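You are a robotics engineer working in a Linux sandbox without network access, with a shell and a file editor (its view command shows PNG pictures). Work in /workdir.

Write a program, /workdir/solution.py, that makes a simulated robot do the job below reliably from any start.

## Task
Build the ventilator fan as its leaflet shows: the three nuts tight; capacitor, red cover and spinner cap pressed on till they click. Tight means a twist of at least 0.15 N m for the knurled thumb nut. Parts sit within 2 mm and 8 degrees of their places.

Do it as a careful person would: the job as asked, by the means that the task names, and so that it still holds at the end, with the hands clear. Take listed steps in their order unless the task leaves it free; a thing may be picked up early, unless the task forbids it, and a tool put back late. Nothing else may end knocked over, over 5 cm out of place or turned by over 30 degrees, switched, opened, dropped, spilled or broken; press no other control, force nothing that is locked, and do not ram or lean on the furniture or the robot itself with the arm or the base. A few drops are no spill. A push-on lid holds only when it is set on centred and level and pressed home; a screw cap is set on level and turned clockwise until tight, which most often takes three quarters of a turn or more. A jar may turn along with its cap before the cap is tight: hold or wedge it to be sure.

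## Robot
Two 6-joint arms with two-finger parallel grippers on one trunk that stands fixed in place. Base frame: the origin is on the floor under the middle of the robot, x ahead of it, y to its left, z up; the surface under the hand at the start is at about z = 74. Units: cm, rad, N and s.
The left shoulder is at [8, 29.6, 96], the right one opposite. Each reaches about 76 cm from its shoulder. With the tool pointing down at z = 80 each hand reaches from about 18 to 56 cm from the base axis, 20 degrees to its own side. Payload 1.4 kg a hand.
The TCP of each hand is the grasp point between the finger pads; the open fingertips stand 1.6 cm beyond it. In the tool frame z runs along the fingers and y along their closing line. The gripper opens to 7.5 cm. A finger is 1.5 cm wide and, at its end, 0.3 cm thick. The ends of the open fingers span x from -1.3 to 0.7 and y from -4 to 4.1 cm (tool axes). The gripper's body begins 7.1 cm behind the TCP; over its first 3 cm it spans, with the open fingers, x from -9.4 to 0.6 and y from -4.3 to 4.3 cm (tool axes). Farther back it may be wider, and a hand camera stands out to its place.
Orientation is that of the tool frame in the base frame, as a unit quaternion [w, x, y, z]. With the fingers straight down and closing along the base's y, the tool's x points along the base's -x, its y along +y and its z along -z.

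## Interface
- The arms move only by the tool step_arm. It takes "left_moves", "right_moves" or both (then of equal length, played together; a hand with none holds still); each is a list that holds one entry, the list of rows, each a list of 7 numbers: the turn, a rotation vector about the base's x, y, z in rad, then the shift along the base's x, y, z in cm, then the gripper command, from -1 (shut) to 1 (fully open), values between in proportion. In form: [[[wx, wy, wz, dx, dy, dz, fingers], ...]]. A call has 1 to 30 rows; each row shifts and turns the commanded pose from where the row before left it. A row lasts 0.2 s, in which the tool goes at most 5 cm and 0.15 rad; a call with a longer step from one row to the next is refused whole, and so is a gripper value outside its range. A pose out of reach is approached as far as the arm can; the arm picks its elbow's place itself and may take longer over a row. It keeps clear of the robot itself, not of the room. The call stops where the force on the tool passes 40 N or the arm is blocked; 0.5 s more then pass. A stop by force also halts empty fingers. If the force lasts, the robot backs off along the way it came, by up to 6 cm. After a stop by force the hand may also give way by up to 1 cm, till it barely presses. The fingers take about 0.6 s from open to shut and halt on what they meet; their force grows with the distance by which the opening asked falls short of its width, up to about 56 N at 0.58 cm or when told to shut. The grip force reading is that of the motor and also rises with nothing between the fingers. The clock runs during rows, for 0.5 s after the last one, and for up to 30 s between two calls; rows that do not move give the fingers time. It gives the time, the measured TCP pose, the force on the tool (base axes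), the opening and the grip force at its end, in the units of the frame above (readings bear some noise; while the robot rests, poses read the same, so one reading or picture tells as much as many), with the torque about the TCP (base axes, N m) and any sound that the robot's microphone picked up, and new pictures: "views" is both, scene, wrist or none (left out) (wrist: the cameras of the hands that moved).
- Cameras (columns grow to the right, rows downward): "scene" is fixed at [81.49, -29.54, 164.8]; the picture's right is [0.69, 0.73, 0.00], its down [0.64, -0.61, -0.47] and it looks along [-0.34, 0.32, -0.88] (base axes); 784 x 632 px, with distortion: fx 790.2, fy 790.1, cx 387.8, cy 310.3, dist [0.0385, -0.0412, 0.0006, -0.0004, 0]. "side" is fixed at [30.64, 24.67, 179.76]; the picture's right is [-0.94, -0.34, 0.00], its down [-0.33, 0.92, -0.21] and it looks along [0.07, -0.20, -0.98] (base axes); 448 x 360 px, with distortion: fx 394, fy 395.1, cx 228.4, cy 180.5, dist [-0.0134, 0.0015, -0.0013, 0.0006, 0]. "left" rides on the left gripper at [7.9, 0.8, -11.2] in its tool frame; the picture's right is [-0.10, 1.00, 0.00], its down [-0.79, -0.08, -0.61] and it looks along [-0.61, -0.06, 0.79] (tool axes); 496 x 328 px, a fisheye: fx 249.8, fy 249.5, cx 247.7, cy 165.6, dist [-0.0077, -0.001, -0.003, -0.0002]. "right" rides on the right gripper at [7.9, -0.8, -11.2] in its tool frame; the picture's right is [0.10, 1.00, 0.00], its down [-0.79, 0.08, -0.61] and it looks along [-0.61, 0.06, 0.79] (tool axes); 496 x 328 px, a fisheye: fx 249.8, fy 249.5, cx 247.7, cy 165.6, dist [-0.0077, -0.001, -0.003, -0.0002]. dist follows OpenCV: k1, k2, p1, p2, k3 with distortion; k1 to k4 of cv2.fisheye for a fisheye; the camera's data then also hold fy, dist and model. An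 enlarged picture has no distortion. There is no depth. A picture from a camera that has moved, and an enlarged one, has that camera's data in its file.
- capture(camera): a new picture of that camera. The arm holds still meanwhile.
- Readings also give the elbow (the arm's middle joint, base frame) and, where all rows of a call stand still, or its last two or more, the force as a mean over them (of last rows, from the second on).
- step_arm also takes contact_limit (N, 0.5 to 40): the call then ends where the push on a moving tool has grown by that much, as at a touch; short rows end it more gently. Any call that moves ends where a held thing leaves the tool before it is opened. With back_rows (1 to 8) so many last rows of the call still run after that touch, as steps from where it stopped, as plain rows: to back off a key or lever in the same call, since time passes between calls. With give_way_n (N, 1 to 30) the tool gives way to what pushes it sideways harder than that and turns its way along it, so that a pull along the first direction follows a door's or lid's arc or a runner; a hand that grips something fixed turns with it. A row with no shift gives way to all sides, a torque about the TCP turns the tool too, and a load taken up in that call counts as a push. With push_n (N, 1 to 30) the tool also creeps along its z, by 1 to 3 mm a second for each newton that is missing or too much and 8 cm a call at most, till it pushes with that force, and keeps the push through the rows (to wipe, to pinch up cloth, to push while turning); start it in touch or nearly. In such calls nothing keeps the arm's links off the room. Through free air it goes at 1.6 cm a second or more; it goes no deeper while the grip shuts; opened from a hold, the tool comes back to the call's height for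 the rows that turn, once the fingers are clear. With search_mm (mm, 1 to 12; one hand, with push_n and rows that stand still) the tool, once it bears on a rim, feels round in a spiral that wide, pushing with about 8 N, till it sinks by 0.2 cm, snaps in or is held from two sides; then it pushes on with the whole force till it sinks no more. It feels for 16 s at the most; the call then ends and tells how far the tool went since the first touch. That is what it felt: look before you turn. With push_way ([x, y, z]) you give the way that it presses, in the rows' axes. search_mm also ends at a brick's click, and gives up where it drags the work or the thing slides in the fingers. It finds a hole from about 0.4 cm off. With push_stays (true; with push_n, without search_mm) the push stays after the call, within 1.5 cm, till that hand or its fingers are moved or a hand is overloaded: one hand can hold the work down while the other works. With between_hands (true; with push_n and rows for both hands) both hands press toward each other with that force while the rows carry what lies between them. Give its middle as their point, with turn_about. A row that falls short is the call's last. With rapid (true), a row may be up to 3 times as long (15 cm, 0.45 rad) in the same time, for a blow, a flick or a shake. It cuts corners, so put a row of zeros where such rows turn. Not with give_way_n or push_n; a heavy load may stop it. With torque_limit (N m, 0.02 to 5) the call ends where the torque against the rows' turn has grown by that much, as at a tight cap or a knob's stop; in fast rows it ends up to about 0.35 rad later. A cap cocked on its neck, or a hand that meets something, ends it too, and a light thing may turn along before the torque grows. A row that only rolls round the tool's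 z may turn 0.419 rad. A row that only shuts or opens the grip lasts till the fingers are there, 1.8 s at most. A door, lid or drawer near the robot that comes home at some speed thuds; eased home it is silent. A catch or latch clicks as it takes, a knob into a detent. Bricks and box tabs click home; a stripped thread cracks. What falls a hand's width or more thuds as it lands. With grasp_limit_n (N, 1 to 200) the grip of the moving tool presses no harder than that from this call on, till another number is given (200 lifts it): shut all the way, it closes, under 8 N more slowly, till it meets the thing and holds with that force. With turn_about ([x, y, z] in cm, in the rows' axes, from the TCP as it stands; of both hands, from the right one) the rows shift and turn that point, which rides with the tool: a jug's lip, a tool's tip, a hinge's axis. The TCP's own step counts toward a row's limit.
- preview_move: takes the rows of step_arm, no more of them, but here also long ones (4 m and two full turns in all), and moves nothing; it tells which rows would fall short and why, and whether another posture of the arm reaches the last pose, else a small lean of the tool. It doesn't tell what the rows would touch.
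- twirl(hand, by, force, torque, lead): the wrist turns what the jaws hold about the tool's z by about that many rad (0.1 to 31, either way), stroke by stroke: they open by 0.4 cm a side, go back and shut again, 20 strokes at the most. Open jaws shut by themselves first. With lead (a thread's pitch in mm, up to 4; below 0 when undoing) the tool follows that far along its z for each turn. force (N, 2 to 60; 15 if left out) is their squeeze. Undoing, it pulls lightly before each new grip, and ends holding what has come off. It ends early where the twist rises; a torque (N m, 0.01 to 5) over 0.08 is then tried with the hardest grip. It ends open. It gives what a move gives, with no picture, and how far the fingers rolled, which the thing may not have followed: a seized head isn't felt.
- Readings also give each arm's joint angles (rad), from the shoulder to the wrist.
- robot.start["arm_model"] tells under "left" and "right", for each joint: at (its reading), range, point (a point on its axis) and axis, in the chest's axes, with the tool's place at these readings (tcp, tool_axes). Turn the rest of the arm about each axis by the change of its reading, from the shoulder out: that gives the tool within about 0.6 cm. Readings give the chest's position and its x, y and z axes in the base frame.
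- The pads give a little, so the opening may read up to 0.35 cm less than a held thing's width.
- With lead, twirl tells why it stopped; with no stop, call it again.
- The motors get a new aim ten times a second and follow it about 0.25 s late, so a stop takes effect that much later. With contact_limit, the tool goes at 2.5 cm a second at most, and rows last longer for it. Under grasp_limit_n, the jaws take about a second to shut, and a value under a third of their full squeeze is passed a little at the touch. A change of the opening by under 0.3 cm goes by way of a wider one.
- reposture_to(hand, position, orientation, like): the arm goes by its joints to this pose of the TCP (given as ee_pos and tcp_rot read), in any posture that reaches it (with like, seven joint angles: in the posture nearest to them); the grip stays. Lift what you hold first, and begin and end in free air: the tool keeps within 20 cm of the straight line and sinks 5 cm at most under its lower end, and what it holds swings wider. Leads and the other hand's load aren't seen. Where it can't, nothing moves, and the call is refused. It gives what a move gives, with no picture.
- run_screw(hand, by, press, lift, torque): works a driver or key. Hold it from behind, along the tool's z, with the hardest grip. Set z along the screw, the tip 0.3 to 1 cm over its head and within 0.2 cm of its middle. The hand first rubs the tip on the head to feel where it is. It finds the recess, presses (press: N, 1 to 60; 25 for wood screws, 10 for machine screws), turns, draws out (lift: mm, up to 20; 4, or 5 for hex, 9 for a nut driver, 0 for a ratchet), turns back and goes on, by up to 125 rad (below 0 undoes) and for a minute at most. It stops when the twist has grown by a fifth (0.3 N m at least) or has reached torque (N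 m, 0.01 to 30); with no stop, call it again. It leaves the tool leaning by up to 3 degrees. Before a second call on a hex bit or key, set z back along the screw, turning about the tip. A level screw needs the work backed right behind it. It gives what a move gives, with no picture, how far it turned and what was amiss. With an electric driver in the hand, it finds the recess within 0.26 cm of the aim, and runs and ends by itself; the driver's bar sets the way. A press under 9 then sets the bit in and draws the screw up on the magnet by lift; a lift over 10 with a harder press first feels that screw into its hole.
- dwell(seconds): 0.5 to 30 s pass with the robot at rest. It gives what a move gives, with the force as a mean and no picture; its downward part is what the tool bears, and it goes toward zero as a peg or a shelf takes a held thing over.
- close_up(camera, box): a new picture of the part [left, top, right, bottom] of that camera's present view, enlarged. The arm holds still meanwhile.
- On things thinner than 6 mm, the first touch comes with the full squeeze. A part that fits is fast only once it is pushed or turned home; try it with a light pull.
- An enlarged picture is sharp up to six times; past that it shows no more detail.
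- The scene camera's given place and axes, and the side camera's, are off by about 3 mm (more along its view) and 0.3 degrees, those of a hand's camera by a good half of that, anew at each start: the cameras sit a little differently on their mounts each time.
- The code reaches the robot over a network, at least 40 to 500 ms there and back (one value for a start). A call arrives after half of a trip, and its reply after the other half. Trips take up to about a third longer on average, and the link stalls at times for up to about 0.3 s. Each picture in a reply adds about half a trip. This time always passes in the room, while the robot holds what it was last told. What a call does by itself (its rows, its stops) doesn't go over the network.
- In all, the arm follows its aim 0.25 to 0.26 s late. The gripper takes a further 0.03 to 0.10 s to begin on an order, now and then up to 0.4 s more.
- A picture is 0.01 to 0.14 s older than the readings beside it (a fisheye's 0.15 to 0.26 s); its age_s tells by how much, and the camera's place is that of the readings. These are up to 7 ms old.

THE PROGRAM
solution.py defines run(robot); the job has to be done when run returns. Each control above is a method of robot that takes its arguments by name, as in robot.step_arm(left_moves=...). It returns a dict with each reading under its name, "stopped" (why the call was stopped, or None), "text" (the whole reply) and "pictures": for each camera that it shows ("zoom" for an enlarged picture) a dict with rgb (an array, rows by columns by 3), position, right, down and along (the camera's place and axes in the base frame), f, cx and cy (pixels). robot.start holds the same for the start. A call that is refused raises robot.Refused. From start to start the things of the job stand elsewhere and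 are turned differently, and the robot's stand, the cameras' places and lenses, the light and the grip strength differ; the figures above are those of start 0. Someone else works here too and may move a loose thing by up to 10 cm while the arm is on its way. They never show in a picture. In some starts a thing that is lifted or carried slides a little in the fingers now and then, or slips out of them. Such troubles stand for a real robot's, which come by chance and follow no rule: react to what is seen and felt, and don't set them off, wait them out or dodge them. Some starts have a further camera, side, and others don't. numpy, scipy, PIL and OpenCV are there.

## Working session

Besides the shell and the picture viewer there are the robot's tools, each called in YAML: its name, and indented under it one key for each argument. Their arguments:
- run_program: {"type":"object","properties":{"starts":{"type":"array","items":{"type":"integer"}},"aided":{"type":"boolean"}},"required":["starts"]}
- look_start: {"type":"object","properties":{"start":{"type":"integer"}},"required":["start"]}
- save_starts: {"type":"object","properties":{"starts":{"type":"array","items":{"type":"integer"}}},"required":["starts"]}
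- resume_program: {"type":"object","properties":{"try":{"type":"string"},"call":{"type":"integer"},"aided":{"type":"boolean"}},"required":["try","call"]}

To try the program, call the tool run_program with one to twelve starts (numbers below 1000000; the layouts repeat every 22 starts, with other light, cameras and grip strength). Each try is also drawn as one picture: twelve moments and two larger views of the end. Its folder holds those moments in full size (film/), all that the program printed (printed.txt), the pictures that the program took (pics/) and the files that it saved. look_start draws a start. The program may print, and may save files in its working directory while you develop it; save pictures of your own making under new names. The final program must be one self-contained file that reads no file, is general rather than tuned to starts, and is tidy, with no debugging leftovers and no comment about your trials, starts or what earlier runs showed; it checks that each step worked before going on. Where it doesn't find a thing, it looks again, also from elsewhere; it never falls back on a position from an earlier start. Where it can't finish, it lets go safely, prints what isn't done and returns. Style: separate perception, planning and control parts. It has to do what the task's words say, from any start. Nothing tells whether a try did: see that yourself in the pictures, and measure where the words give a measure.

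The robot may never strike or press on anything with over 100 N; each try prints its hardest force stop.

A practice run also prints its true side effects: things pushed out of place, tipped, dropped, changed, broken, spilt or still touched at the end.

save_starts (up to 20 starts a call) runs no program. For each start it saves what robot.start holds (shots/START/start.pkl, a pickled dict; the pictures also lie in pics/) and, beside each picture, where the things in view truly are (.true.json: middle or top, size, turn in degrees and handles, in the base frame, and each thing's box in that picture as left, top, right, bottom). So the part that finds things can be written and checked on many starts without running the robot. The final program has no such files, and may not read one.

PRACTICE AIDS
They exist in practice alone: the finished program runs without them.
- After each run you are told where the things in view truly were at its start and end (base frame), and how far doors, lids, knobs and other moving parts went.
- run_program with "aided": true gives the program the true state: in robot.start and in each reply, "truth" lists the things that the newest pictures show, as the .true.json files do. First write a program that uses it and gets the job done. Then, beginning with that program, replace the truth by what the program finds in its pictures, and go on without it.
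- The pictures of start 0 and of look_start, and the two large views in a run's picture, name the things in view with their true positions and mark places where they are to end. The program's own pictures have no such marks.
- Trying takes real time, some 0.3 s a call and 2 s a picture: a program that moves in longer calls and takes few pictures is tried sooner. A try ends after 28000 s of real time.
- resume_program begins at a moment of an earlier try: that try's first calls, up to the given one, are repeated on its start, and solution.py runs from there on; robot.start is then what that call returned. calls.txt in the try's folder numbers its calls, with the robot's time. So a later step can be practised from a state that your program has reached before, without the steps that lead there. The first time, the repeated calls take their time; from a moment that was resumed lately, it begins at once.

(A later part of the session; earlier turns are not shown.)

```bash
cd /workdir && cat src/h_planning*| tail -n +401
```

```text
        left.misses = 2
        yaw = yaw_of(at) % left.kind.period if left.kind.period and abs(at[2, 2]) > 0.9 else 0
        key = tuple(np.r_[left.middle[:2], 4 * at[:2, 2], 4 * yaw].round())
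        if key not in self.prospects:
            self.prospects[key] = min(self.sequel(room, arm, left).plan().cost for arm in self.takers) - left.misses
        return 0.3 * self.prospects[key] if np.isfinite(self.prospects[key]) else None

    def release(self, hold, width, drop=0.0, onward=None):
        """The best pose in which to let the thing go, and its cost.

        That is over its place by drop or, where the fingertips reach past its underside, by as much as they need.
        """
        tips = hold @ np.array([(x, y * (width / 2 + 0.55), FINGERTIP, 1) for x in (-0.55, 0.6) for y in (-1, 1)]).T
        places = [(cost, at, max(drop, TABLE + 0.08 - (at[2] @ tips).min())) for cost, at in self.places(hold)]
        places = [(cost + 4 * gap, shifted(at, gap * EZ)) for cost, at, gap in places if gap < 0.7]
        return best_release(self.room, self.arm, hold, width, places, self.rise, self.room.without(self.thing),
                            onward or self.onward)

    def destination(self):
        """Where to let the thing go, as it truly lies in the fingers; None if there is no such pose."""
        places = (self.release(self.arm.hold, self.arm.grip.width, drop, onward)[0]
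                  for onward in (self.onward, lambda at: 0.0) for drop in (0, 0.15, 0.3, 0.5))
        return next((place for place in places if place is not None), None)

    def sort_of(self, hold):
        """What the release depends on."""
        return tuple(hold[2].round(1))

    def plan(self, near=None):
        costs = {}

        def release_cost(grip):
            key = grip.width, self.sort_of(grip.hold)
            if key not in costs:
                costs[key] = self.release(grip.hold, grip.width)[1]
            return costs[key] if np.isfinite(costs[key]) else None

        self.grip, self.cost = best_grip(self.room, self.arm, self.thing, self.grips(), release_cost, near)
        self.cost += self.thing.misses
        return self


class Moving(Errand):
    """Takes a thing to a free spot and leaves it lying as it does."""

    def grips(self):
        return plain_grips(self.room, self.thing)

    def places(self, hold):
        return resting_places(self.thing.kind, self.thing.at[:3, :3], self.spots)

    def sort_of(self, hold):
        return tuple((self.thing.at @ hold)[2].round(1))


class Tipping(Moving):
    """Takes a thing that stands on its head to a free spot and lays it on its side."""

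    def grips(self):
        return (grip for grip in super().grips() if grip.slack < 0.01)

    def places(self, hold):
        upended = rot(swing(self.thing.at[:3, 2], -EZ)) @ self.thing.at[:3, :3]
        return [place for sign in (1, -1)
                for place in resting_places(self.thing.kind, upended @ rot(sign * np.pi / 2 * hold[:3, 1]), self.spots)]


class Raking(Errand):
    """Drags a low thing a few cm with the fingertips, to where the fingers can get round it."""

    LENGTH = 4.5

    def grips(self):
        """The fingers come down as a fork or shut; far out they lie on their side.

        They touch the ground behind the thing or, where they cannot get that far, bear on its top.
        """
        thing, width = self.thing, 2 * min(self.thing.kind.radius, self.thing.kind.height)
        ground, corners = self.room.support(thing.middle), thing.outline() - thing.middle
        shapes = [(tilt, 0.0, opening) for tilt in degrees(0, 50, 10) for opening in (0.5 * width, 0.0)]
        shapes += [(tilt, roll, 0.0) for tilt in degrees(54, 69, 3) for roll in degrees(-90, 90, 15) if abs(roll) > 0.4]
        for (tilt, roll, opening), heading in itertools.product(shapes, degrees(0, 350, 10)):
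            turn = tool_turn(heading, tilt) @ rot(roll * EZ)
            tips = np.array([(x, y, FINGERTIP) for x in (-0.55, 0.6) for y in (-0.22, 0.22)]) @ turn.T
            low = tips[tips[:, 2] < tips[:, 2].min() + 0.05].mean(0) if tilt else turn @ [0.6, 0, FINGERTIP]
            for skew, on_top in itertools.product((0.0, 0.35, -0.35), {False, bool(roll) and thing.tilt < 0.1}):
                way = -rot((heading + skew) * EZ)[:, 0]
                back = -(corners @ way).min()
                tip = thing.middle - way * (0.5 * back if on_top else back + 0.6)
                tip[2] = ground + (thing.kind.height - 0.25 if on_top else 0.15)
                cost = tilt + abs(skew) + 0.7 * (opening == 0) + on_top * (3 + abs(abs(roll) - 0.8))
                grip = Grip(np.eye(4), pose(turn, tip - low), 0.0, cost)
                grip.opening, grip.way, grip.stroke, grip.on_top = opening, -EZ, self.LENGTH * way, on_top
                yield grip

    def run_up_cost(self, grip):
        """A cost for how much farther back the fingers must come down to clear the thing."""
        for distance in np.arange(0, 2.5, 0.3):
            tool = shifted(grip.tool, -distance * unit(grip.stroke))
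            if grip.on_top or hand_clearance(self.room, tool, grip.opening, [self.thing])[0] > 0.3:
                grip.tool, grip.end = tool, shifted(grip.tool, grip.stroke - 0.5 * distance * unit(grip.stroke))
                return distance
        return None

    def stroke_cost(self, grip):
        room, thing, others = self.room, self.thing, self.room.without(self.thing)
        gaps = [load_clearance(room, thing.kind, shifted(thing.at, part * grip.stroke + 0.35 * EZ), others)
                for part in (0, 0.33, 0.67, 1)]
        blocked = min(gaps) < min(gaps[0], 0.1) - 0.1 or gaps[-1] < 0.1
        if blocked or room.support(thing.middle + 1.2 * grip.stroke) != room.support(thing.middle):
            return None
        tools = [shifted(tool, rise * EZ) for tool in (grip.tool, (grip.tool + grip.end) / 2, grip.end) for rise in (0, 2)]
        return None if awkwardness(self.arm, tools) is None else crowding(room, tools, grip.opening, others)

    def outlook(self, grip):
        """A cost for taking the thing after a stroke or, if that is still not possible, for its distance."""
        key = tuple(grip.stroke.round(1))
        if key not in self.prospects:
            left, room = Thing(self.thing.kind, shifted(self.thing.at, grip.stroke)), self.room.cleared_of(self.thing)
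            self.prospects[key] = min(min(best_grip(room, arm, left, plain_grips(room, left))[1],
                                          0.15 * norm(left.middle - arm.linkage.base)) for arm in self.takers)
        return self.prospects[key]

    def plan(self, near=None):
        low = self.thing.outline()[:, 2].max() < self.room.support(self.thing.middle) + 2.9
        self.grip, self.cost = cheapest(self.grips() if low else [], partial(reach_cost, self.arm, near, 0),
                                        self.run_up_cost, self.stroke_cost,
                                        partial(lookout_cost, self.room, self.arm, self.thing), self.outlook)
        return self


class Fitting(Errand):
    """Takes a part to its place on the frame."""

    def __init__(self, room, arm, thing, step):
        super().__init__(room, arm, thing)
        self.step, self.rise = step, step.gates[0] + 2.4

    def grips(self):
        return band_grips(self.room, self.thing, self.step.leans)

    def places(self, hold):
        return [(2 * short, shifted(at, short * EZ)) for short in np.arange(0, self.step.short + 0.01, 0.125)
                for at in turns_of(self.room.frame.at @ self.step.place, self.step.period)]

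    def sort_of(self, hold):
        return super().sort_of(hold), round(10 * (yaw_of(hold @ pose(DOWN)) % self.step.period)) if self.step.period else 0


class Siting(Errand):
    """Takes the frame to where both arms work well."""

    def __init__(self, room, arm, site):
        super().__init__(room, arm, room.frame)
        self.site = site

    def places(self, hold):
        return [(10 * abs(yaw), self.site @ upright(0, 0, 0, yaw)) for yaw in (0, 0.06, -0.06)]

    def sort_of(self, hold):
        return tuple(hold[:3].round(2).ravel())


def site_cost(at):
    """The frame stands best in the middle, with no stud between the shaft and the robot."""
    x, y = np.abs(at[:2, 3] - SITE)
    stud, holder = carry(at, [[*stud, 0] for stud in STUDS])[:, 0].min(), carry(at, [*HOLDER, 0])[0]
    return 0.1 * x * x + 0.06 * y * y + 0.8 * max(0, 30.5 - stud) + 0.6 * max(0, 27.5 - holder)


def in_the_way(room, site):
    """The things that lie where the frame is to stand."""
    plate = Thing(FRAME, site)
    return [thing for thing in room.without(room.frame)
            if footprint_distance(plate, carry(thing.at, thing.kind.cloud)).min() < 1.0]


def choose_site(room, arms):
    """A pose for the frame to which an arm can bring it, with as little as can be to clear away."""
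    frame = room.frame
    sites = [upright(*SITE + shift, TABLE, yaw) for shift in pixel_grid([-2, -8], [6, 8], 5)
             for yaw in yaw_of(frame.at) + degrees(-80, 80, 20)]

    def clearing(site):
        things = in_the_way(room, site)
        cost = sum(7 if thing.kind is ROTOR else 2.5 for thing in things)
        free = all(thing in room.loose() for thing in things) and room.holds(Thing(FRAME, site).outline(), 3).all()
        return cost if free else None

    def carrying(site):
        if site is frame.at:
            return 0.0
        cost = min(Siting(room.cleared_of(*in_the_way(room, site)), arm, site).plan().cost for arm in arms)
        return 1 + 0.3 * cost if np.isfinite(cost) else None

    return cheapest([frame.at, *sites], site_cost, clearing, carrying)[0]


def first_feasible(*groups):
    """The cheapest errand of the first group that has one which can be done."""
    for errands in groups:
        best = min((errand.plan() for errand in errands), key=lambda errand: errand.cost, default=None)
        if best and best.grip:
            return best
    return None


def removal(room, arms, thing, keep_clear):
    """An errand that takes a thing out of the way."""
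    return first_feasible([Errand(room, arm, thing, arms, keep_clear) for arm in arms],
                          [Moving(room, arm, thing, arms, keep_clear) for arm in arms])


def ways_on(room, arm, thing, step, takers):
    """The errands that bring a thing nearer to its place, the most direct one first."""
    fitting = partial(Fitting, step=step)
    standing = [] if thing.kind is ROTOR else [Errand(room, arm, thing, takers, sequel=fitting)]
    if thing.tilt > 2.3 and not thing.kind.two_ended:
        others = [Tipping(room, arm, thing, takers), Moving(room, arm, thing, takers, sequel=Tipping)]
    elif abs(thing.at[2, 2]) < 0.25:
        others = [Moving(room, arm, thing, takers, sequel=Errand if standing else fitting)]
    else:
        others = []
    return [fitting(room, arm, thing), *standing, *others]


def next_errand(room, arms, step):
    """The errand that fits a part for a step, or else one that brings it to lie better."""
    if not (things := room.loose(step.kind)):
        return None
    hold = pose(DOWN, EZ * (step.kind.bands[0][2] + FINGERTIP - 0.4))
    takers = [arm for arm in arms if Fitting(room, arm, things[0], step).release(hold, 2.0)[0] is not None] or arms
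    ways = [ways_on(room, arm, thing, step, takers) for arm in arms for thing in things]
    return first_feasible(*([way[k] for way in ways if k < len(way)] for k in range(4)))


def raking_errand(room, arms, step):
    return first_feasible([Raking(room, arm, thing, arms) for arm in arms for thing in room.loose(step.kind)])


def roundabout_errand(room, arms, step):
    """For a part that cannot be taken: an errand that drags it, or removes a neighbour that is in the way."""
    things = room.loose(step.kind)
    gaps = {other: min(norm(other.middle - thing.middle) for thing in things) - other.kind.radius
            for other in room.loose() if things and other not in things}
    for planner in (next_errand, raking_errand):
        if errand := planner(room, arms, step):
            return errand
        obstacles = sorted((other for other in gaps if gaps[other] < 16), key=gaps.get)[:5]
        if not planner(room.cleared_of(*obstacles), arms, step):
            continue
        for other in obstacles[::-1]:
            rest = [obstacle for obstacle in obstacles if obstacle is not other]
            if rest and planner(room.cleared_of(*rest), arms, step):
                obstacles = rest
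        for other in obstacles:
            if errand := removal(room, arms, other, [Thing(PROPELLER, pose(None, other.middle))]):
                return errand
    return None


def nut_stroke(room, arm, step, hold, things):
    """A nut's pose at the start of the longest clockwise stroke that the hand can make, and the stroke's angle."""
    places = turns_of(room.frame.at @ step.place, 0)[::-1]
    free = [awkwardness(arm, [at @ hold, shifted(at @ hold, 3.5 * EZ)]) is not None
            and crowding(room, [at @ hold], NUT_OPENING, things) is not None
            and crowding(room, [at @ hold], NUT_OPENING, room.of_kind(ROTOR), 0.4) is not None for at in places]
    runs = [len(list(itertools.takewhile(bool, free[k:] + free[:k]))) - 1 for k in range(len(free))]
    first, count = int(np.argmax(runs)), min(max(runs), 17)
    if count < 4:
        return None, 0.0
    return places[(first + (max(runs) - count) // 2) % len(places)], count * 2 * np.pi / len(places)


# ======================================================================================
# Planning: viewpoints and routes
# ======================================================================================

def viewpoint(room, arm, point, distance, swerve=0.0, tilt=0.1):
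    """A pose of the tool, high over all things, from which its camera sees a point; None if there is none."""
    way = (point - arm.linkage.base) * [1, 1, 0]
    turn = tool_turn(np.arctan2(way[1], way[0]) + swerve, tilt)
    best = pose(turn, point - turn @ (arm.calibration.lens()[:3, 3] + distance * np.array([-0.35, 0, 0.94])))
    for pull, height in itertools.product(sorted(range(-8, 30, 2), key=abs), (87, 92)):
        tool = shifted(best, EZ * max(0, height - best[2, 3]) - pull * unit(way))
        if arm.calibration.readings(tool, 0.08) is not None and min(hand_clearance(room, tool, WIDEST, room.things)) > 1.9:
            return tool
    return None


def folded(swivel):
    return np.array([swivel, -0.45, 1.9, 1.5, np.pi / 2, 0])


def out_of_view(linkage, eye):
    """The folded posture in which an arm hides least of the table from the scene camera's eye."""
    rays = unit(pixel_grid([22, -42], [72, 42], 24) @ [EX, EY] + TABLE * EZ - eye)

    def hidden(q):
        tool, joints = linkage.chain(q)
        limbs = strung(np.vstack([joints, tool[:3, 3]]), 3) - eye
        return (norm(np.cross(limbs[:, None], rays)).min(0) < 7).mean()

    swivels = [0.0, 0.5] if linkage.sign > 0 else [0.5, 0.0, -0.6, -1.2]
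    return min(map(folded, swivels), key=hidden)


def raised(arm, tool, height):
    """Joint readings for the tool lifted to a height, and drawn in as far as that takes."""
    tool = shifted(tool, EZ * max(0, height - tool[2, 3]))
    inward = unit((arm.linkage.base - tool[:3, 3]) * [1, 1, 0])
    for pull in sorted(range(-12, 25), key=abs):
        q = arm.calibration.readings(shifted(tool, inward * pull))
        if q is not None:
            return q
    return None


def room_to_open(room, arm, opening):
    """Joint readings for the least rise after which the fingers can go to an opening; None if they need none."""
    for rise in range(0, 12, 2):
        q = raised(arm, arm.tool, arm.tool[2, 3] + rise) if rise else arm.q
        if q is not None and all(hand_clearance(room, arm.calibration.tool(q), width, room.things)[0] > 0.7
                                 for width in np.linspace(arm.opening, opening, 4)):
            return q if rise else None
    return None


def route(room, arm, goal):
    """Joint readings along the lowest way to the goal's on which the hand and its load stay clear."""
    things = room.without(arm.load)

    def gap(q):
        tool = arm.calibration.tool(q)
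        least = min(hand_clearance(room, tool, max(arm.opening, arm.asked), things))
        if arm.load:
            least = min(least, load_clearance(room, arm.load.kind, tool @ inverse(arm.hold), things))
        return least

    ends = [(arm.linkage.tool(q)[:3, 3], gap(q)) for q in (arm.q, goal)]
    best, best_shortfall = [arm.q, goal], np.inf
    for height in (0, 80, 84, 88, 92, 96, 100):
        start, end = arm.tool, arm.calibration.tool(goal)
        off_wall = [shifted(tool, min(0, WALL - 12 - room.local(tool[:3, 3])[1]) * room.workplace[:3, 1])
                    for tool in (start, end)]
        vias = [raised(arm, tool, height) for tool in (start, *off_wall, end) if height]
        path = [arm.q] + [q for q in vias if q is not None] + [goal]
        shortfall = 0.0
        for q in strung(np.array(path), 0.04):
            place = arm.linkage.tool(q)[:3, 3]
            wanted = min(1.8, *(free - 0.15 + 0.3 * norm((place - point)[:2]) for point, free in ends))
            shortfall = max(shortfall, wanted - gap(q))
            if shortfall >= best_shortfall:
                break
        if shortfall < best_shortfall:
            best, best_shortfall = path, shortfall
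        if shortfall <= 0:
            break
    return best
```

```bash
cd /workdir && cat src/g_finding* src/i_arm*
```

```text
# ======================================================================================
# Perception: finding things anywhere in a picture
# ======================================================================================

# For each material its brightness, redness and blueness against the table's, and how far they vary.
# Some have further looks: in glare, where they mirror the board or the wall, or from near by.
GLARE = (0.9, 0.06, 0.06), (0.2, 0.09, 0.09)
PALETTE = {
    "table": [((0.0, 0.005, 0.0), (0.2, 0.03, 0.03))],
    "plate": [((0.22, 0.0, 0.03), (0.3, 0.035, 0.03))],
    "wood": [((0.1, 0.36, -0.33), (0.35, 0.07, 0.09)), ((0.2, 0.27, -0.21), (0.35, 0.04, 0.04))],
    "grey": [((0.45, 0.1, 0.05), (0.35, 0.03, 0.035)), GLARE],
    "steel": [((0.05, 0.11, 0.03), (0.5, 0.04, 0.05)), ((0.1, 0.2, -0.05), (0.3, 0.04, 0.05)), GLARE],
    "white": [((0.65, 0.12, 0.02), (0.33, 0.045, 0.055)), GLARE],
    "black": [((-0.9, 0.1, 0.03), (0.3, 0.08, 0.08)), ((-0.65, 0.3, -0.13), (0.22, 0.07, 0.08)),
              ((-0.45, 0.06, 0.08), (0.13, 0.03, 0.03))],
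    "brown": [((-0.45, 0.3, -0.04), (0.35, 0.08, 0.08))],
    "red": [((-0.15, 1.05, 0.03), (0.4, 0.33, 0.09))],
    "copper": [((-0.15, 0.62, -0.45), (0.4, 0.13, 0.17))],
    "orange": [((-0.05, 0.66, -0.68), (0.4, 0.1, 0.18))],
    "brass": [((-0.2, 0.3, -0.77), (0.4, 0.07, 0.17))],
    "teal": [((0.12, -0.62, 0.13), (0.35, 0.18, 0.06))],
}


def stitched(whole, tiles, zoom=2.7):
    """One enlarged picture from tiles, each brought to the exposure of the whole picture."""
    size = tuple(int(zoom * side) for side in whole["rgb"].shape[1::-1])
    result = {**whole, "rgb": cv2.resize(whole["rgb"], size)}
    result.update({key: zoom * whole[key] for key in ("f", "cx", "cy")})
    for tile in tiles:
        def mapping(target):
            scale = target["f"] / tile["f"]
            return np.array([[scale, 0, target["cx"] - scale * tile["cx"]],
                             [0, scale, target["cy"] - scale * tile["cy"]]])
        same = cv2.warpAffine(whole["rgb"], mapping(whole), tile["rgb"].shape[1::-1], flags=cv2.WARP_INVERSE_MAP)
        pair = np.array([image[::6, ::6].reshape(-1, 3) for image in (same, tile["rgb"])], float)
        pair = pair[:, ((pair > 25) & (pair < 235)).all((0, 2))]
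        gain = np.median(pair[0] / pair[1], 0) if pair.size else np.ones(3)
        cv2.warpAffine(cv2.transform(tile["rgb"], np.diag(gain)), mapping(result), size, result["rgb"],
                       cv2.INTER_LINEAR, cv2.BORDER_TRANSPARENT)
    return result


def pixel_grid(low, high, count):
    return np.stack(np.meshgrid(*np.linspace(low, high, count).T), -1).reshape(-1, 2)


def attitudes(kind, tilts):
    """The turns that a thing may have at these tilts, in steps fine enough for a fit to start from."""
    stride = np.clip(0.6 / max(kind.radius, kind.height / 2), 0.1, 0.5)
    for tilt in tilts:
        if tilt % 180 == 0:
            spins, yaws = [0], np.arange(0, max(kind.period, stride), stride)
        else:
            spins, yaws = [0, np.pi / 2] if kind.period else [0], np.arange(0, 2 * np.pi, stride)
        if tilt <= 90 or not kind.two_ended:
            for spin, yaw in itertools.product(spins, yaws):
                yield rot(yaw * EZ) @ rot(np.radians(tilt) * EX) @ rot(spin * EZ)


class Finder:
    """Looks for things in one view: first for patches of their colour, then for their edges.

    For a hand's view, hand is the gripper. That camera also sees things from their shaded side.
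    """

    def __init__(self, view, room, hand=None):
        self.view, self.room, self.hiding = view, room, [hand] if hand else []
        self.latitude = np.float32([2.0, 1.2, 1.2] if hand else [1, 1, 1])
        self.scale = view.scale(view.at_height(view.size / 2, TABLE))
        self.shrink = min(1.0, 9 / self.scale)
        small = cv2.resize(view.rgb, None, fx=self.shrink, fy=self.shrink, interpolation=cv2.INTER_AREA)
        self.hues = cv2.transform(np.log(small + np.float32(12)), np.array([[1 / 3] * 3, [1, -1, 0], [0, -1, 1]]))
        self.hues -= self.table_hue()
        self.hues[..., 0] -= self.lighting()
        self.likeness = functools.cache(self._likeness)

    def sample(self, image, pixels):
        places = np.clip((pixels + 0.5) * self.shrink, 0, np.array(image.shape[1::-1]) - 1).astype(int)
        return image[places[:, 1], places[:, 0]]

    def known(self, rays):
        """Distance along each ray to the known thing that it meets first, and the colour there."""
        depth, colours = np.full(len(rays), np.inf), np.full(len(rays), "table", object)
        for body in self.room.things + self.hiding:
            distance, colour = body.cast(self.view.eye, rays)
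            nearer = distance < depth
            depth[nearer], colours[nearer] = distance[nearer], colour[nearer]
        return depth, colours

    def table_hue(self):
        pixels = pixel_grid([0, 0], self.view.size - 1, 70)
        places, colours = self.view.at_height(pixels, TABLE), self.known(self.view.rays(pixels))[1]
        table = (colours == "table") & self.room.holds(places) & (self.room.local(places)[:, 1] < WALL)
        chosen = table if table.sum() > 300 else np.isin(colours, ["table", "plate", "wood"])
        hues = self.sample(self.hues, pixels[chosen]) - [PALETTE[colour][-1][0] for colour in colours[chosen]]
        typical = np.abs(hues - np.median(hues, 0))[:, 1:].max(1)
        return np.median(hues[typical <= np.median(typical)], 0)

    def lighting(self):
        """How much brighter than elsewhere the table is round each pixel."""
        coarse = cv2.resize(self.hues, None, fx=0.125, fy=0.125, interpolation=cv2.INTER_NEAREST)
        table = np.float32((np.abs(coarse) < [0.7, 0.05, 0.04]).all(-1))
        total, weight = (cv2.GaussianBlur(image, (0, 0), 3.0) for image in (table * coarse[..., 0], table))
        return cv2.resize(total / (weight + 0.02), self.hues.shape[1::-1])

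    def _likeness(self, colour):
        """From 0 to 1 for each pixel: how much it looks like a material."""
        if colour in ("print", "blank"):
            white = cv2.morphologyEx(self.likeness("white"), cv2.MORPH_CLOSE, np.ones((5, 5)))
            ink = cv2.morphologyEx(self.hues[..., 0], cv2.MORPH_BLACKHAT, np.ones((5, 5))) > 0.12
            inked = np.minimum(6 * cv2.GaussianBlur(cv2.erode(white, np.ones((3, 3))) * ink, (0, 0), 2.0), 1)
            return white * (0.3 + 0.7 * (inked if colour == "print" else 1 - inked))
        latitude = 1 if colour in ("table", "plate") else self.latitude
        misses = np.min([np.square((self.hues - middle) / (tolerance * latitude)).sum(-1)
                         for middle, tolerance in np.float32(PALETTE[colour])], 0)
        likeness = 1 / (1 + (misses / 5) ** 3)
        return likeness if colour in ("table", "plate") else likeness * (1 - self.likeness("table"))

    def patches(self, kind, count):
        """The pixels at which the patches most like a kind's lie."""
        colour, width, height = kind.patch
        coarse = min(1.0, 8 / (width * self.scale * self.shrink))
        likeness = cv2.resize(self.likeness(colour), None, fx=coarse, fy=coarse, interpolation=cv2.INTER_AREA)
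        size = width * self.scale * self.shrink * coarse
        blobs = cv2.GaussianBlur(likeness, (0, 0), 0.33 * size) - cv2.GaussianBlur(likeness, (0, 0), 0.8 * size)
        rows, columns = np.nonzero((blobs >= cv2.dilate(blobs, np.ones((5, 5)))) & (blobs > 0.04))
        pixels = (np.stack([columns, rows], 1)[np.argsort(-blobs[rows, columns])] + 0.5) / (coarse * self.shrink) - 0.5
        pixels = pixels[self.room.holds(self.view.at_height(pixels, TABLE + height), 1.5)]
        return [pixel for pixel in pixels if not self.explained(pixel, kind) and self.on_table(pixel, width)][:count]

    def explained(self, pixel, kind):
        """Whether most of a patch's colour belongs to things that are known already."""
        colour, width, _ = kind.patch
        pixels = pixel_grid(pixel - 0.45 * width * self.scale, pixel + 0.45 * width * self.scale, 7)
        likeness = self.sample(self.likeness(colour), pixels)
        colours = self.known(self.view.rays(pixels))[1]
        return likeness @ np.isin(colours, ["table", "wood", "plate", "brown"]) < 0.4 * likeness.sum()

    def on_table(self, pixel, width):
        """Whether a patch has the table or the board round it, as the leaflet's drawings have not."""
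        angles = np.linspace(0, 2 * np.pi, 40)[:, None]
        ring = pixel + (0.6 * width + 1.5) * self.scale * np.hstack([np.cos(angles), np.sin(angles)])
        grounds = [self.sample(self.likeness(colour), ring) for colour in ("table", "wood", "plate")]
        return np.max(grounds, 0).mean() > 0.25

    def colour_score(self, thing):
        """From 0 to 1: how well the picture shows the colours that a thing would have."""
        corners = self.view.project(thing.outline())
        pixels = pixel_grid(corners.min(0), corners.max(0), 22)
        pixels = pixels[self.view.shows(pixels)]
        rays = self.view.rays(pixels)
        depth, colours = thing.cast(self.view.eye, rays)
        colours[depth >= self.known(rays)[0]] = ""
        shown = [(self.sample(self.likeness(colour), pixels[colours == colour])) for colour in set(colours) - {""}]
        return sum(v.mean() * len(v) ** 0.5 for v in shown) / (sum(len(v) ** 0.5 for v in shown) + 1e-9)

    def starts(self, kind, pixel, turn):
        """The poses with this turn in which a thing would rest with its patch at a pixel."""
        patch, foot = turn[:, 2] * kind.patch[2], (kind.outline @ turn[2]).min()
        for level in {self.room.support(self.view.at_height(pixel, TABLE + z)) for z in (0, 2, 4)}:
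            yield pose(turn, self.view.at_height(pixel, level - foot + patch[2]) - patch)

    def steadiness(self, thing):
        """From 0 to 1: how likely a thing is to lie so. It needs something under it, and room."""
        corners = thing.outline()
        lowest = corners[corners[:, 2] < corners[:, 2].min() + 0.15].mean(0)
        gap = min([other.distance(np.vstack([corners, thing.middle])).min() for other in self.room.things] + [9])
        afloat = min(abs(level - lowest[2]) for level in self.room.levels(lowest, 0.3)) > 0.45
        if afloat or gap < -0.4 or not self.room.holds(thing.middle):
            return 0.0
        if thing.tilt < 0.1:
            return 1.0
        propped = gap < 0.3 and lowest[2] < TABLE + 0.4 and thing.kind.height < 2 * thing.kind.radius
        return 0.8 if abs(thing.tilt - np.pi / 2) < 0.12 else 0.7 if propped or thing.tilt > 3.04 else 0.5

    def best_pose(self, kind, pixel, tilts):
        """The likeliest pose of a thing at a patch, and its merit."""
        scale = self.view.scale(self.view.at_height(pixel, TABLE))
        leeway = 0.5 + 0.15 * max(kind.patch[1], 1.5 * kind.height)
        view = self.view.around(pixel, (np.hypot(kind.radius, kind.height) + 0.5 + leeway) * scale, 360)
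        reach = leeway * scale * view.f / self.view.f
        others = [body for body in self.room.things if self.near(body, pixel, kind)] + self.hiding
        guesses = []
        for turn in attitudes(kind, tilts):
            for at in self.starts(kind, pixel, turn):
                edges = Edges(view, Body(kind.solids, at), others)
                if len(edges.points) > 8:
                    (score, shift), = edges.best_shifts(at, reach)
                    middle = carry(at, kind.middle)
                    at = shifted(at, view.at_height(view.project(middle) + shift, middle[2]) - middle)
                    guesses.append((score * edges.share ** 0.3, Thing(kind, at)))
        guesses = sorted(guesses, key=lambda guess: -guess[0])[:24]
        guesses = sorted(guesses, key=lambda guess: -guess[0] * self.colour_score(guess[1]))
        best, best_merit = None, 0.0
        for _, thing in guesses[:3 if len(tilts) == 1 else 6]:
            for radius in (8, 3):
                fit = fit_pose(view, thing, resting_spread(thing), others, radius)
                thing.at = fit.at
            merit = fit.score / kind.contrast * fit.share ** 0.3 * self.colour_score(thing) * self.steadiness(thing)
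            if merit > best_merit:
                best, best_merit = thing, merit
        return best, best_merit

    def near(self, thing, pixel, kind):
        away = thing.middle - self.view.eye
        size = sum(np.hypot(k.radius, k.height) for k in (kind, thing.kind))
        return norm(np.cross(away, self.view.rays(pixel))) < size

    def rival(self, thing):
        """The pose on the other side of the board's edge that would look the same, if there is one."""
        foot = thing.outline()[:, 2].min()
        for level in self.room.levels(thing.middle, 2):
            middle = self.view.at_height(self.view.project(thing.middle), thing.middle[2] + level - foot)
            other = Thing(thing.kind, shifted(thing.at, middle - thing.middle))
            if abs(level - foot) > 0.6 and self.steadiness(other):
                return other.at
        return None

    def find(self, wanted, tilts, least, spare):
        """Adds to the room the missing things of the wanted kinds that show with at least this merit."""
        wanted = [kind for kind in self.room.missing() if kind in wanted]
        finds = [(*self.best_pose(kind, pixel, tilts), pixel) for kind in dict.fromkeys(wanted)
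                 for pixel in self.patches(kind, wanted.count(kind) + spare)]
        for thing, merit, pixel in sorted(finds, key=lambda find: -find[1]):
            if merit < least or thing.kind not in wanted or self.room.is_ruled_out(thing):
                continue
            if not self.explained(pixel, thing.kind) and self.steadiness(thing):
                wanted.remove(thing.kind)
                thing.rival = self.rival(thing) if thing.kind.radius < 4 else None
                unclear = merit < 0.25 or thing.tilt > 0.1 or thing.kind in (CAP, ROTOR) or thing.rival is not None
                thing.doubtful = unclear and thing.kind is not BOARD
                self.room.things.append(thing)

    def find_surroundings(self):
        """The leaflet stands behind the board and to its right, square to the table."""
        board, = self.room.of_kind(BOARD)
        at = upright(*board.at[:2, 3], TABLE, wrap(yaw_of(board.at), np.pi)) @ pose(None, (20, -25, 0))
        view = self.view.around(self.view.project(carry(at, LEAFLET.middle)), 45 * self.scale, 500)
        fit = search_pose(view, Body(LEAFLET.solids, at), spread_of([2.5, 3.5, 0.05], [0.002, 0.002, 0.03], at[:3, :3]))
        at = fit.at if fit.score > 0.2 else at
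        self.room.things.append(Thing(LEAFLET, at))
        self.room.workplace = upright(*board.at[:2, 3], TABLE, yaw_of(at))

    def find_missing(self, kinds=tuple(KIT)):
        """Large things first, as they hide others; then clear cases before faint and slanting ones."""
        kinds = set(kinds)
        self.find(kinds & {BOARD, FRAME}, [0], 0.15, 2)
        if self.room.of_kind(BOARD) and not self.room.of_kind(LEAFLET):
            self.find_surroundings()
        parts = kinds - {BOARD, FRAME}
        self.find(parts & {PROPELLER, SHIELD, STATOR}, [0], 0.25, 2)
        if not self.hiding:
            self.find(parts - {FUSE, CAP}, [0], 0.33, 10)
        self.find(parts, [0, 90, 180], 0.18, 5 if self.hiding else 9)
        self.find(parts, [30, 60, 120, 150], 0.16, 1)


def frame_in_scene(view, frame, error):
    """The pose at which the scene camera shows the frame, if that is about so far from where it is thought."""
    view = view.around(view.project(frame.middle), (14 + 3 * error) * view.scale(frame.middle), 500)
    spread = spread_of([error, error, 0.05], [0.002, 0.002, 0.04])
    solids = [Body(part.solids, part.at) for part in frame.fitted if error < 2]
    fits = [search_pose(view, Body(frame.solids, frame.at @ upright(0, 0, 0, yaw)), spread, solids)
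            for yaw in ([0] if error < 2 else degrees(-60, 60, 6))]
    fit = max(fits, key=lambda fit: fit.score)
    return fit.at if fit.score > 0.15 else None
# ======================================================================================
# Control: one arm
# ======================================================================================

STILL = [np.zeros(6)]
STIFFNESS, SAG = 4.5, 0.5


class Setback(Exception):
    """A step did not go as planned; it may be tried again."""


class FrameLost(Setback):
    """The frame has to be found again."""


class Link:
    """The robot and its newest readings. snaps counts the catches heard to take, less those heard to let go."""

    def __init__(self, robot):
        self.robot, self.readings, self.snaps = robot, dict(robot.start), 0

    def call(self, control, **arguments):
        try:
            reply = getattr(self.robot, control)(**arguments)
        except self.robot.Refused as refusal:
            raise Setback(f"the robot refused {control}: {refusal}") from refusal
        self.readings.update(reply)
        heard = " ".join(line for line in reply["text"].splitlines() if line.startswith("heard"))
        self.snaps += ("snap" in heard or "click" in heard) - ("pop" in heard)
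        return reply

    def close_up(self, camera, box):
        return self.call("close_up", camera=camera, box=[int(round(side)) for side in box])["pictures"]["zoom"]

    def scene(self):
        """A sharp view of the whole table, from nine enlarged pictures."""
        whole = self.call("capture", camera="scene")["pictures"]["scene"]
        size = np.array(whole["rgb"].shape[1::-1])
        corners = pixel_grid([0, 0], 0.627 * size, 3)
        return View(stitched(whole, [self.close_up("scene", [*low, *(low + 0.372 * size)]) for low in corners]))


def box_round(pixels, size, margin, aspect=1.0):
    """A box inside a picture of that size, round some pixels, not enlarged more than is sharp."""
    low, high = np.clip([pixels.min(0) - margin, pixels.max(0) + margin], 0, size)
    width = np.clip(max((high - low) * [1, aspect]), size[0] / 6, min(size[0], size[1] * aspect))
    extent = np.array([width, width / aspect])
    corner = np.clip((low + high - extent) / 2, 0, size - extent)
    return [*corner, *(corner + extent)]


class Arm:
    """Moves one hand. Poses of the tool are true ones, as the calibration tells them.

    aim is where the readings are meant to be. What the joints' lag needs on top of that stays in the
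    robot's command from move to move.
    """

    def __init__(self, link, side):
        self.link, self.side = link, side
        self.linkage = Linkage(side, link.readings["chest position"])
        self.optics = link.robot.start["pictures"][side]
        self.parked = folded(0.0 if side == "left" else -0.3)
        self.out_of_view = out_of_view(self.linkage, np.array(link.robot.start["pictures"]["scene"]["position"]))
        self.aim = self.linkage.tool(self.q)
        self.calibration = Calibration(self.linkage, inverse(self.aim) @ camera_pose(self.optics))
        self.calibrated, self.asked = False, WIDEST
        self.load, self.hold, self.grip = None, None, None

    def reading(self, name):
        return self.link.readings[f"{self.side}_{name}"]

    @property
    def q(self):
        return np.delete(self.reading("joint angles"), 2)

    @property
    def tool(self):
        return self.calibration.tool(self.q)

    @property
    def opening(self):
        return self.reading("gripper_width")

    @property
    def load_pose(self):
        return self.tool @ inverse(self.hold)

    @property
    def lost_load(self):
        return self.load is not None and self.opening < max(0.12, 0.6 * (self.grip.width - self.grip.slack) - 0.1)

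    def joints_for(self, tool):
        """The joint readings for a pose or, if that is just too far, for one a little nearer."""
        inward = unit(self.linkage.base - tool[:3, 3])
        for pull in np.arange(0, 2, 0.15):
            if (q := self.calibration.readings(shifted(tool, pull * inward), -0.1)) is not None:
                return q
        raise Setback(f"the {self.side} arm cannot reach that far")

    def send(self, rows, **options):
        """Plays rows of shifts and turns. It gives why the arm was stopped, if it was."""
        fingers = float(np.clip(2 * self.asked / WIDEST - 1, -1, 1))
        for first in range(0, len(rows), 30):
            moves = [[*map(float, row[3:]), *map(float, row[:3]), fingers] for row in rows[first:first + 30]]
            reply = self.link.call("step_arm", **{f"{self.side}_moves": [moves]}, **options)
            stopped = reply["stopped"] or "leant on" in reply["text"] and "it touched something"
            if stopped or "out of reach" in reply["text"]:
                self.aim = self.linkage.tool(self.q)
            if self.lost_load:
                raise Setback(f"the {self.load.kind.name} slipped out of the fingers")
            if stopped:
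                return stopped
        return None

    def play(self, joints, wait=0, rest=0, **options):
        aims = [self.aim] + [self.linkage.tool(q) for q in joints]
        self.aim = aims[-1]
        return self.send(wait * STILL + [offset_between(a, b) for a, b in itertools.pairwise(aims)] + rest * STILL,
                         **options)

    def follow(self, path, speed=18.0):
        """Goes through some joint readings, starting and ending gently."""
        fine = np.vstack([strung(np.array(path), 0.02), path[-1]])
        tools = [self.linkage.tool(q) for q in fine]
        steps = np.array([offset_between(a, b) for a, b in itertools.pairwise(tools)])
        times = np.r_[0, np.cumsum(np.maximum(norm(steps[:, :3]) / speed, norm(steps[:, 3:]) / 0.65) + 1e-9)]
        count = int(times[-1] / 0.2) + 3
        pace = np.minimum(np.minimum(np.arange(count), np.arange(count)[::-1]) * 0.4 + 0.25, 1)
        at_times = np.cumsum(pace) / pace.sum() * times[-1]
        self.aim = tools[0]
        joints = np.column_stack([np.interp(at_times, times, column) for column in fine.T])
        if stopped := self.play(joints, rest=1):
            raise Setback(f"the {self.side} arm was stopped on its way: {stopped}")

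    def glide(self, goal, speed=5.0, spin=0.5, **options):
        """Goes straight to a pose. It gives why the arm was stopped, if it was."""
        start = self.calibration.tool(self.linkage.joints(self.aim))
        offset = offset_between(start, goal)
        count = int(max(norm(offset[:3]) / (0.2 * speed), norm(offset[3:]) / (0.2 * spin))) + 1
        return self.play([self.joints_for(nudged(start, offset * (k + 1) / count)) for k in range(count)], **options)

    def nudge(self, offset, rows=2):
        """Moves the command by a small offset from where the tool is, and leaves the aim as it was."""
        step = offset_between(self.linkage.tool(self.q), self.linkage.tool(self.joints_for(nudged(self.tool, offset))))
        rows = max(rows, int(max(norm(step[:3]), norm(step[3:]) / 0.1)) + 1)
        return self.send([step / rows] * rows + STILL)

    def close_in(self, goal, way=-EZ, stride=0.5, careful=1.5):
        """Comes to a pose along a line in short strides, making up for the joints' lag at each.

        Going on in one direction keeps the joints' friction the same. It gives how far off the hand ends.
        """
        idle, before = 0, np.inf
        for count in range(9):
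            error = offset_between(self.tool, goal)
            left = error[:3] @ way
            idle, before = idle + (left > before - 0.08), left
            if count and left < 0.1 or idle > 2:
                break
            advance = left - careful if left > careful + stride else left / max(np.ceil(left / stride - 0.2), 1)
            gain = 0.7 if count else 0.9
            if self.nudge(np.r_[gain * (error[:3] - left * way) + advance * way, gain * error[3:] * (count < 2)]):
                return np.inf
        self.aim = self.linkage.tool(self.joints_for(goal))
        return norm(offset_between(self.tool, goal)[:3])

    def back_to(self, goal):
        """Draws the hand back to a pose, however far its command has run on into what it touched."""
        for _ in range(3):
            way = goal[:3, 3] - self.tool[:3, 3]
            self.aim = self.linkage.tool(self.q)
            self.glide(shifted(goal, 0.6 * unit(way)), rest=1)
            if (goal[:3, 3] - self.tool[:3, 3]) @ unit(way) < 0.7:
                return

    def set_fingers(self, opening):
        self.asked = opening
        self.send(2 * STILL)

    def ease_off(self):
        self.send(10 * STILL, push_n=1, push_way=[0, 0, -1])
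        self.aim[2, 3] = self.reading("ee_pos")[2] - np.clip(self.reading("mean force")[2] / STIFFNESS, 0, 1.5)

    def unload(self):
        """Raises the command till the hand hardly presses, so that it does not sink when the fingers open."""
        height = self.reading("ee_pos")[2]
        for _ in range(5):
            if self.reading("ft_force")[2] < 3.6 or self.reading("ee_pos")[2] > height + 0.15:
                return
            self.aim = shifted(self.aim, 0.4 * EZ)
            self.send([np.r_[0.4 * EZ, 0, 0, 0]] + STILL)

    def push(self, force, seconds):
        """Pushes straight down, then eases off to a light touch."""
        self.send(round(seconds / 0.2) * STILL, push_n=force, push_way=[0, 0, -1])
        self.ease_off()

    def wiggle(self, force):
        """Bears down for a moment while the aim circles, too little to slide but enough to free a jam."""
        depth = self.aim[2, 3] - self.reading("ee_pos")[2] + force / STIFFNESS
        angles = np.arange(15) * np.pi / 3
        swell = np.minimum(np.minimum(np.arange(15), np.arange(15)[::-1]) / 2, 1)
        path = np.stack([0.4 * np.cos(angles), 0.4 * np.sin(angles), -depth + 0 * angles], 1) * swell[:, None]
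        self.send([np.r_[step, 0, 0, 0] for step in np.diff(path, axis=0)])

    def picture_of(self, points, margin=1.0):
        """A picture round some points, and the joint readings when it was taken."""
        camera = self.tool @ self.calibration.lens()
        local = carry(inverse(camera), points)
        across = norm(local[:, :2])
        pixels = local[:, :2] * (np.arctan2(across, local[:, 2]) / across)[:, None] * self.optics["f"]
        pixels += [self.optics["cx"], self.optics["cy"]]
        size = np.array(self.optics["rgb"].shape[1::-1])
        margin *= self.optics["f"] / norm(local.mean(0))
        picture = self.link.close_up(self.side, box_round(pixels, size, margin))
        q = self.linkage.joints(camera_pose(picture) @ inverse(self.calibration.mount))
        return picture, self.q if q is None else q
```

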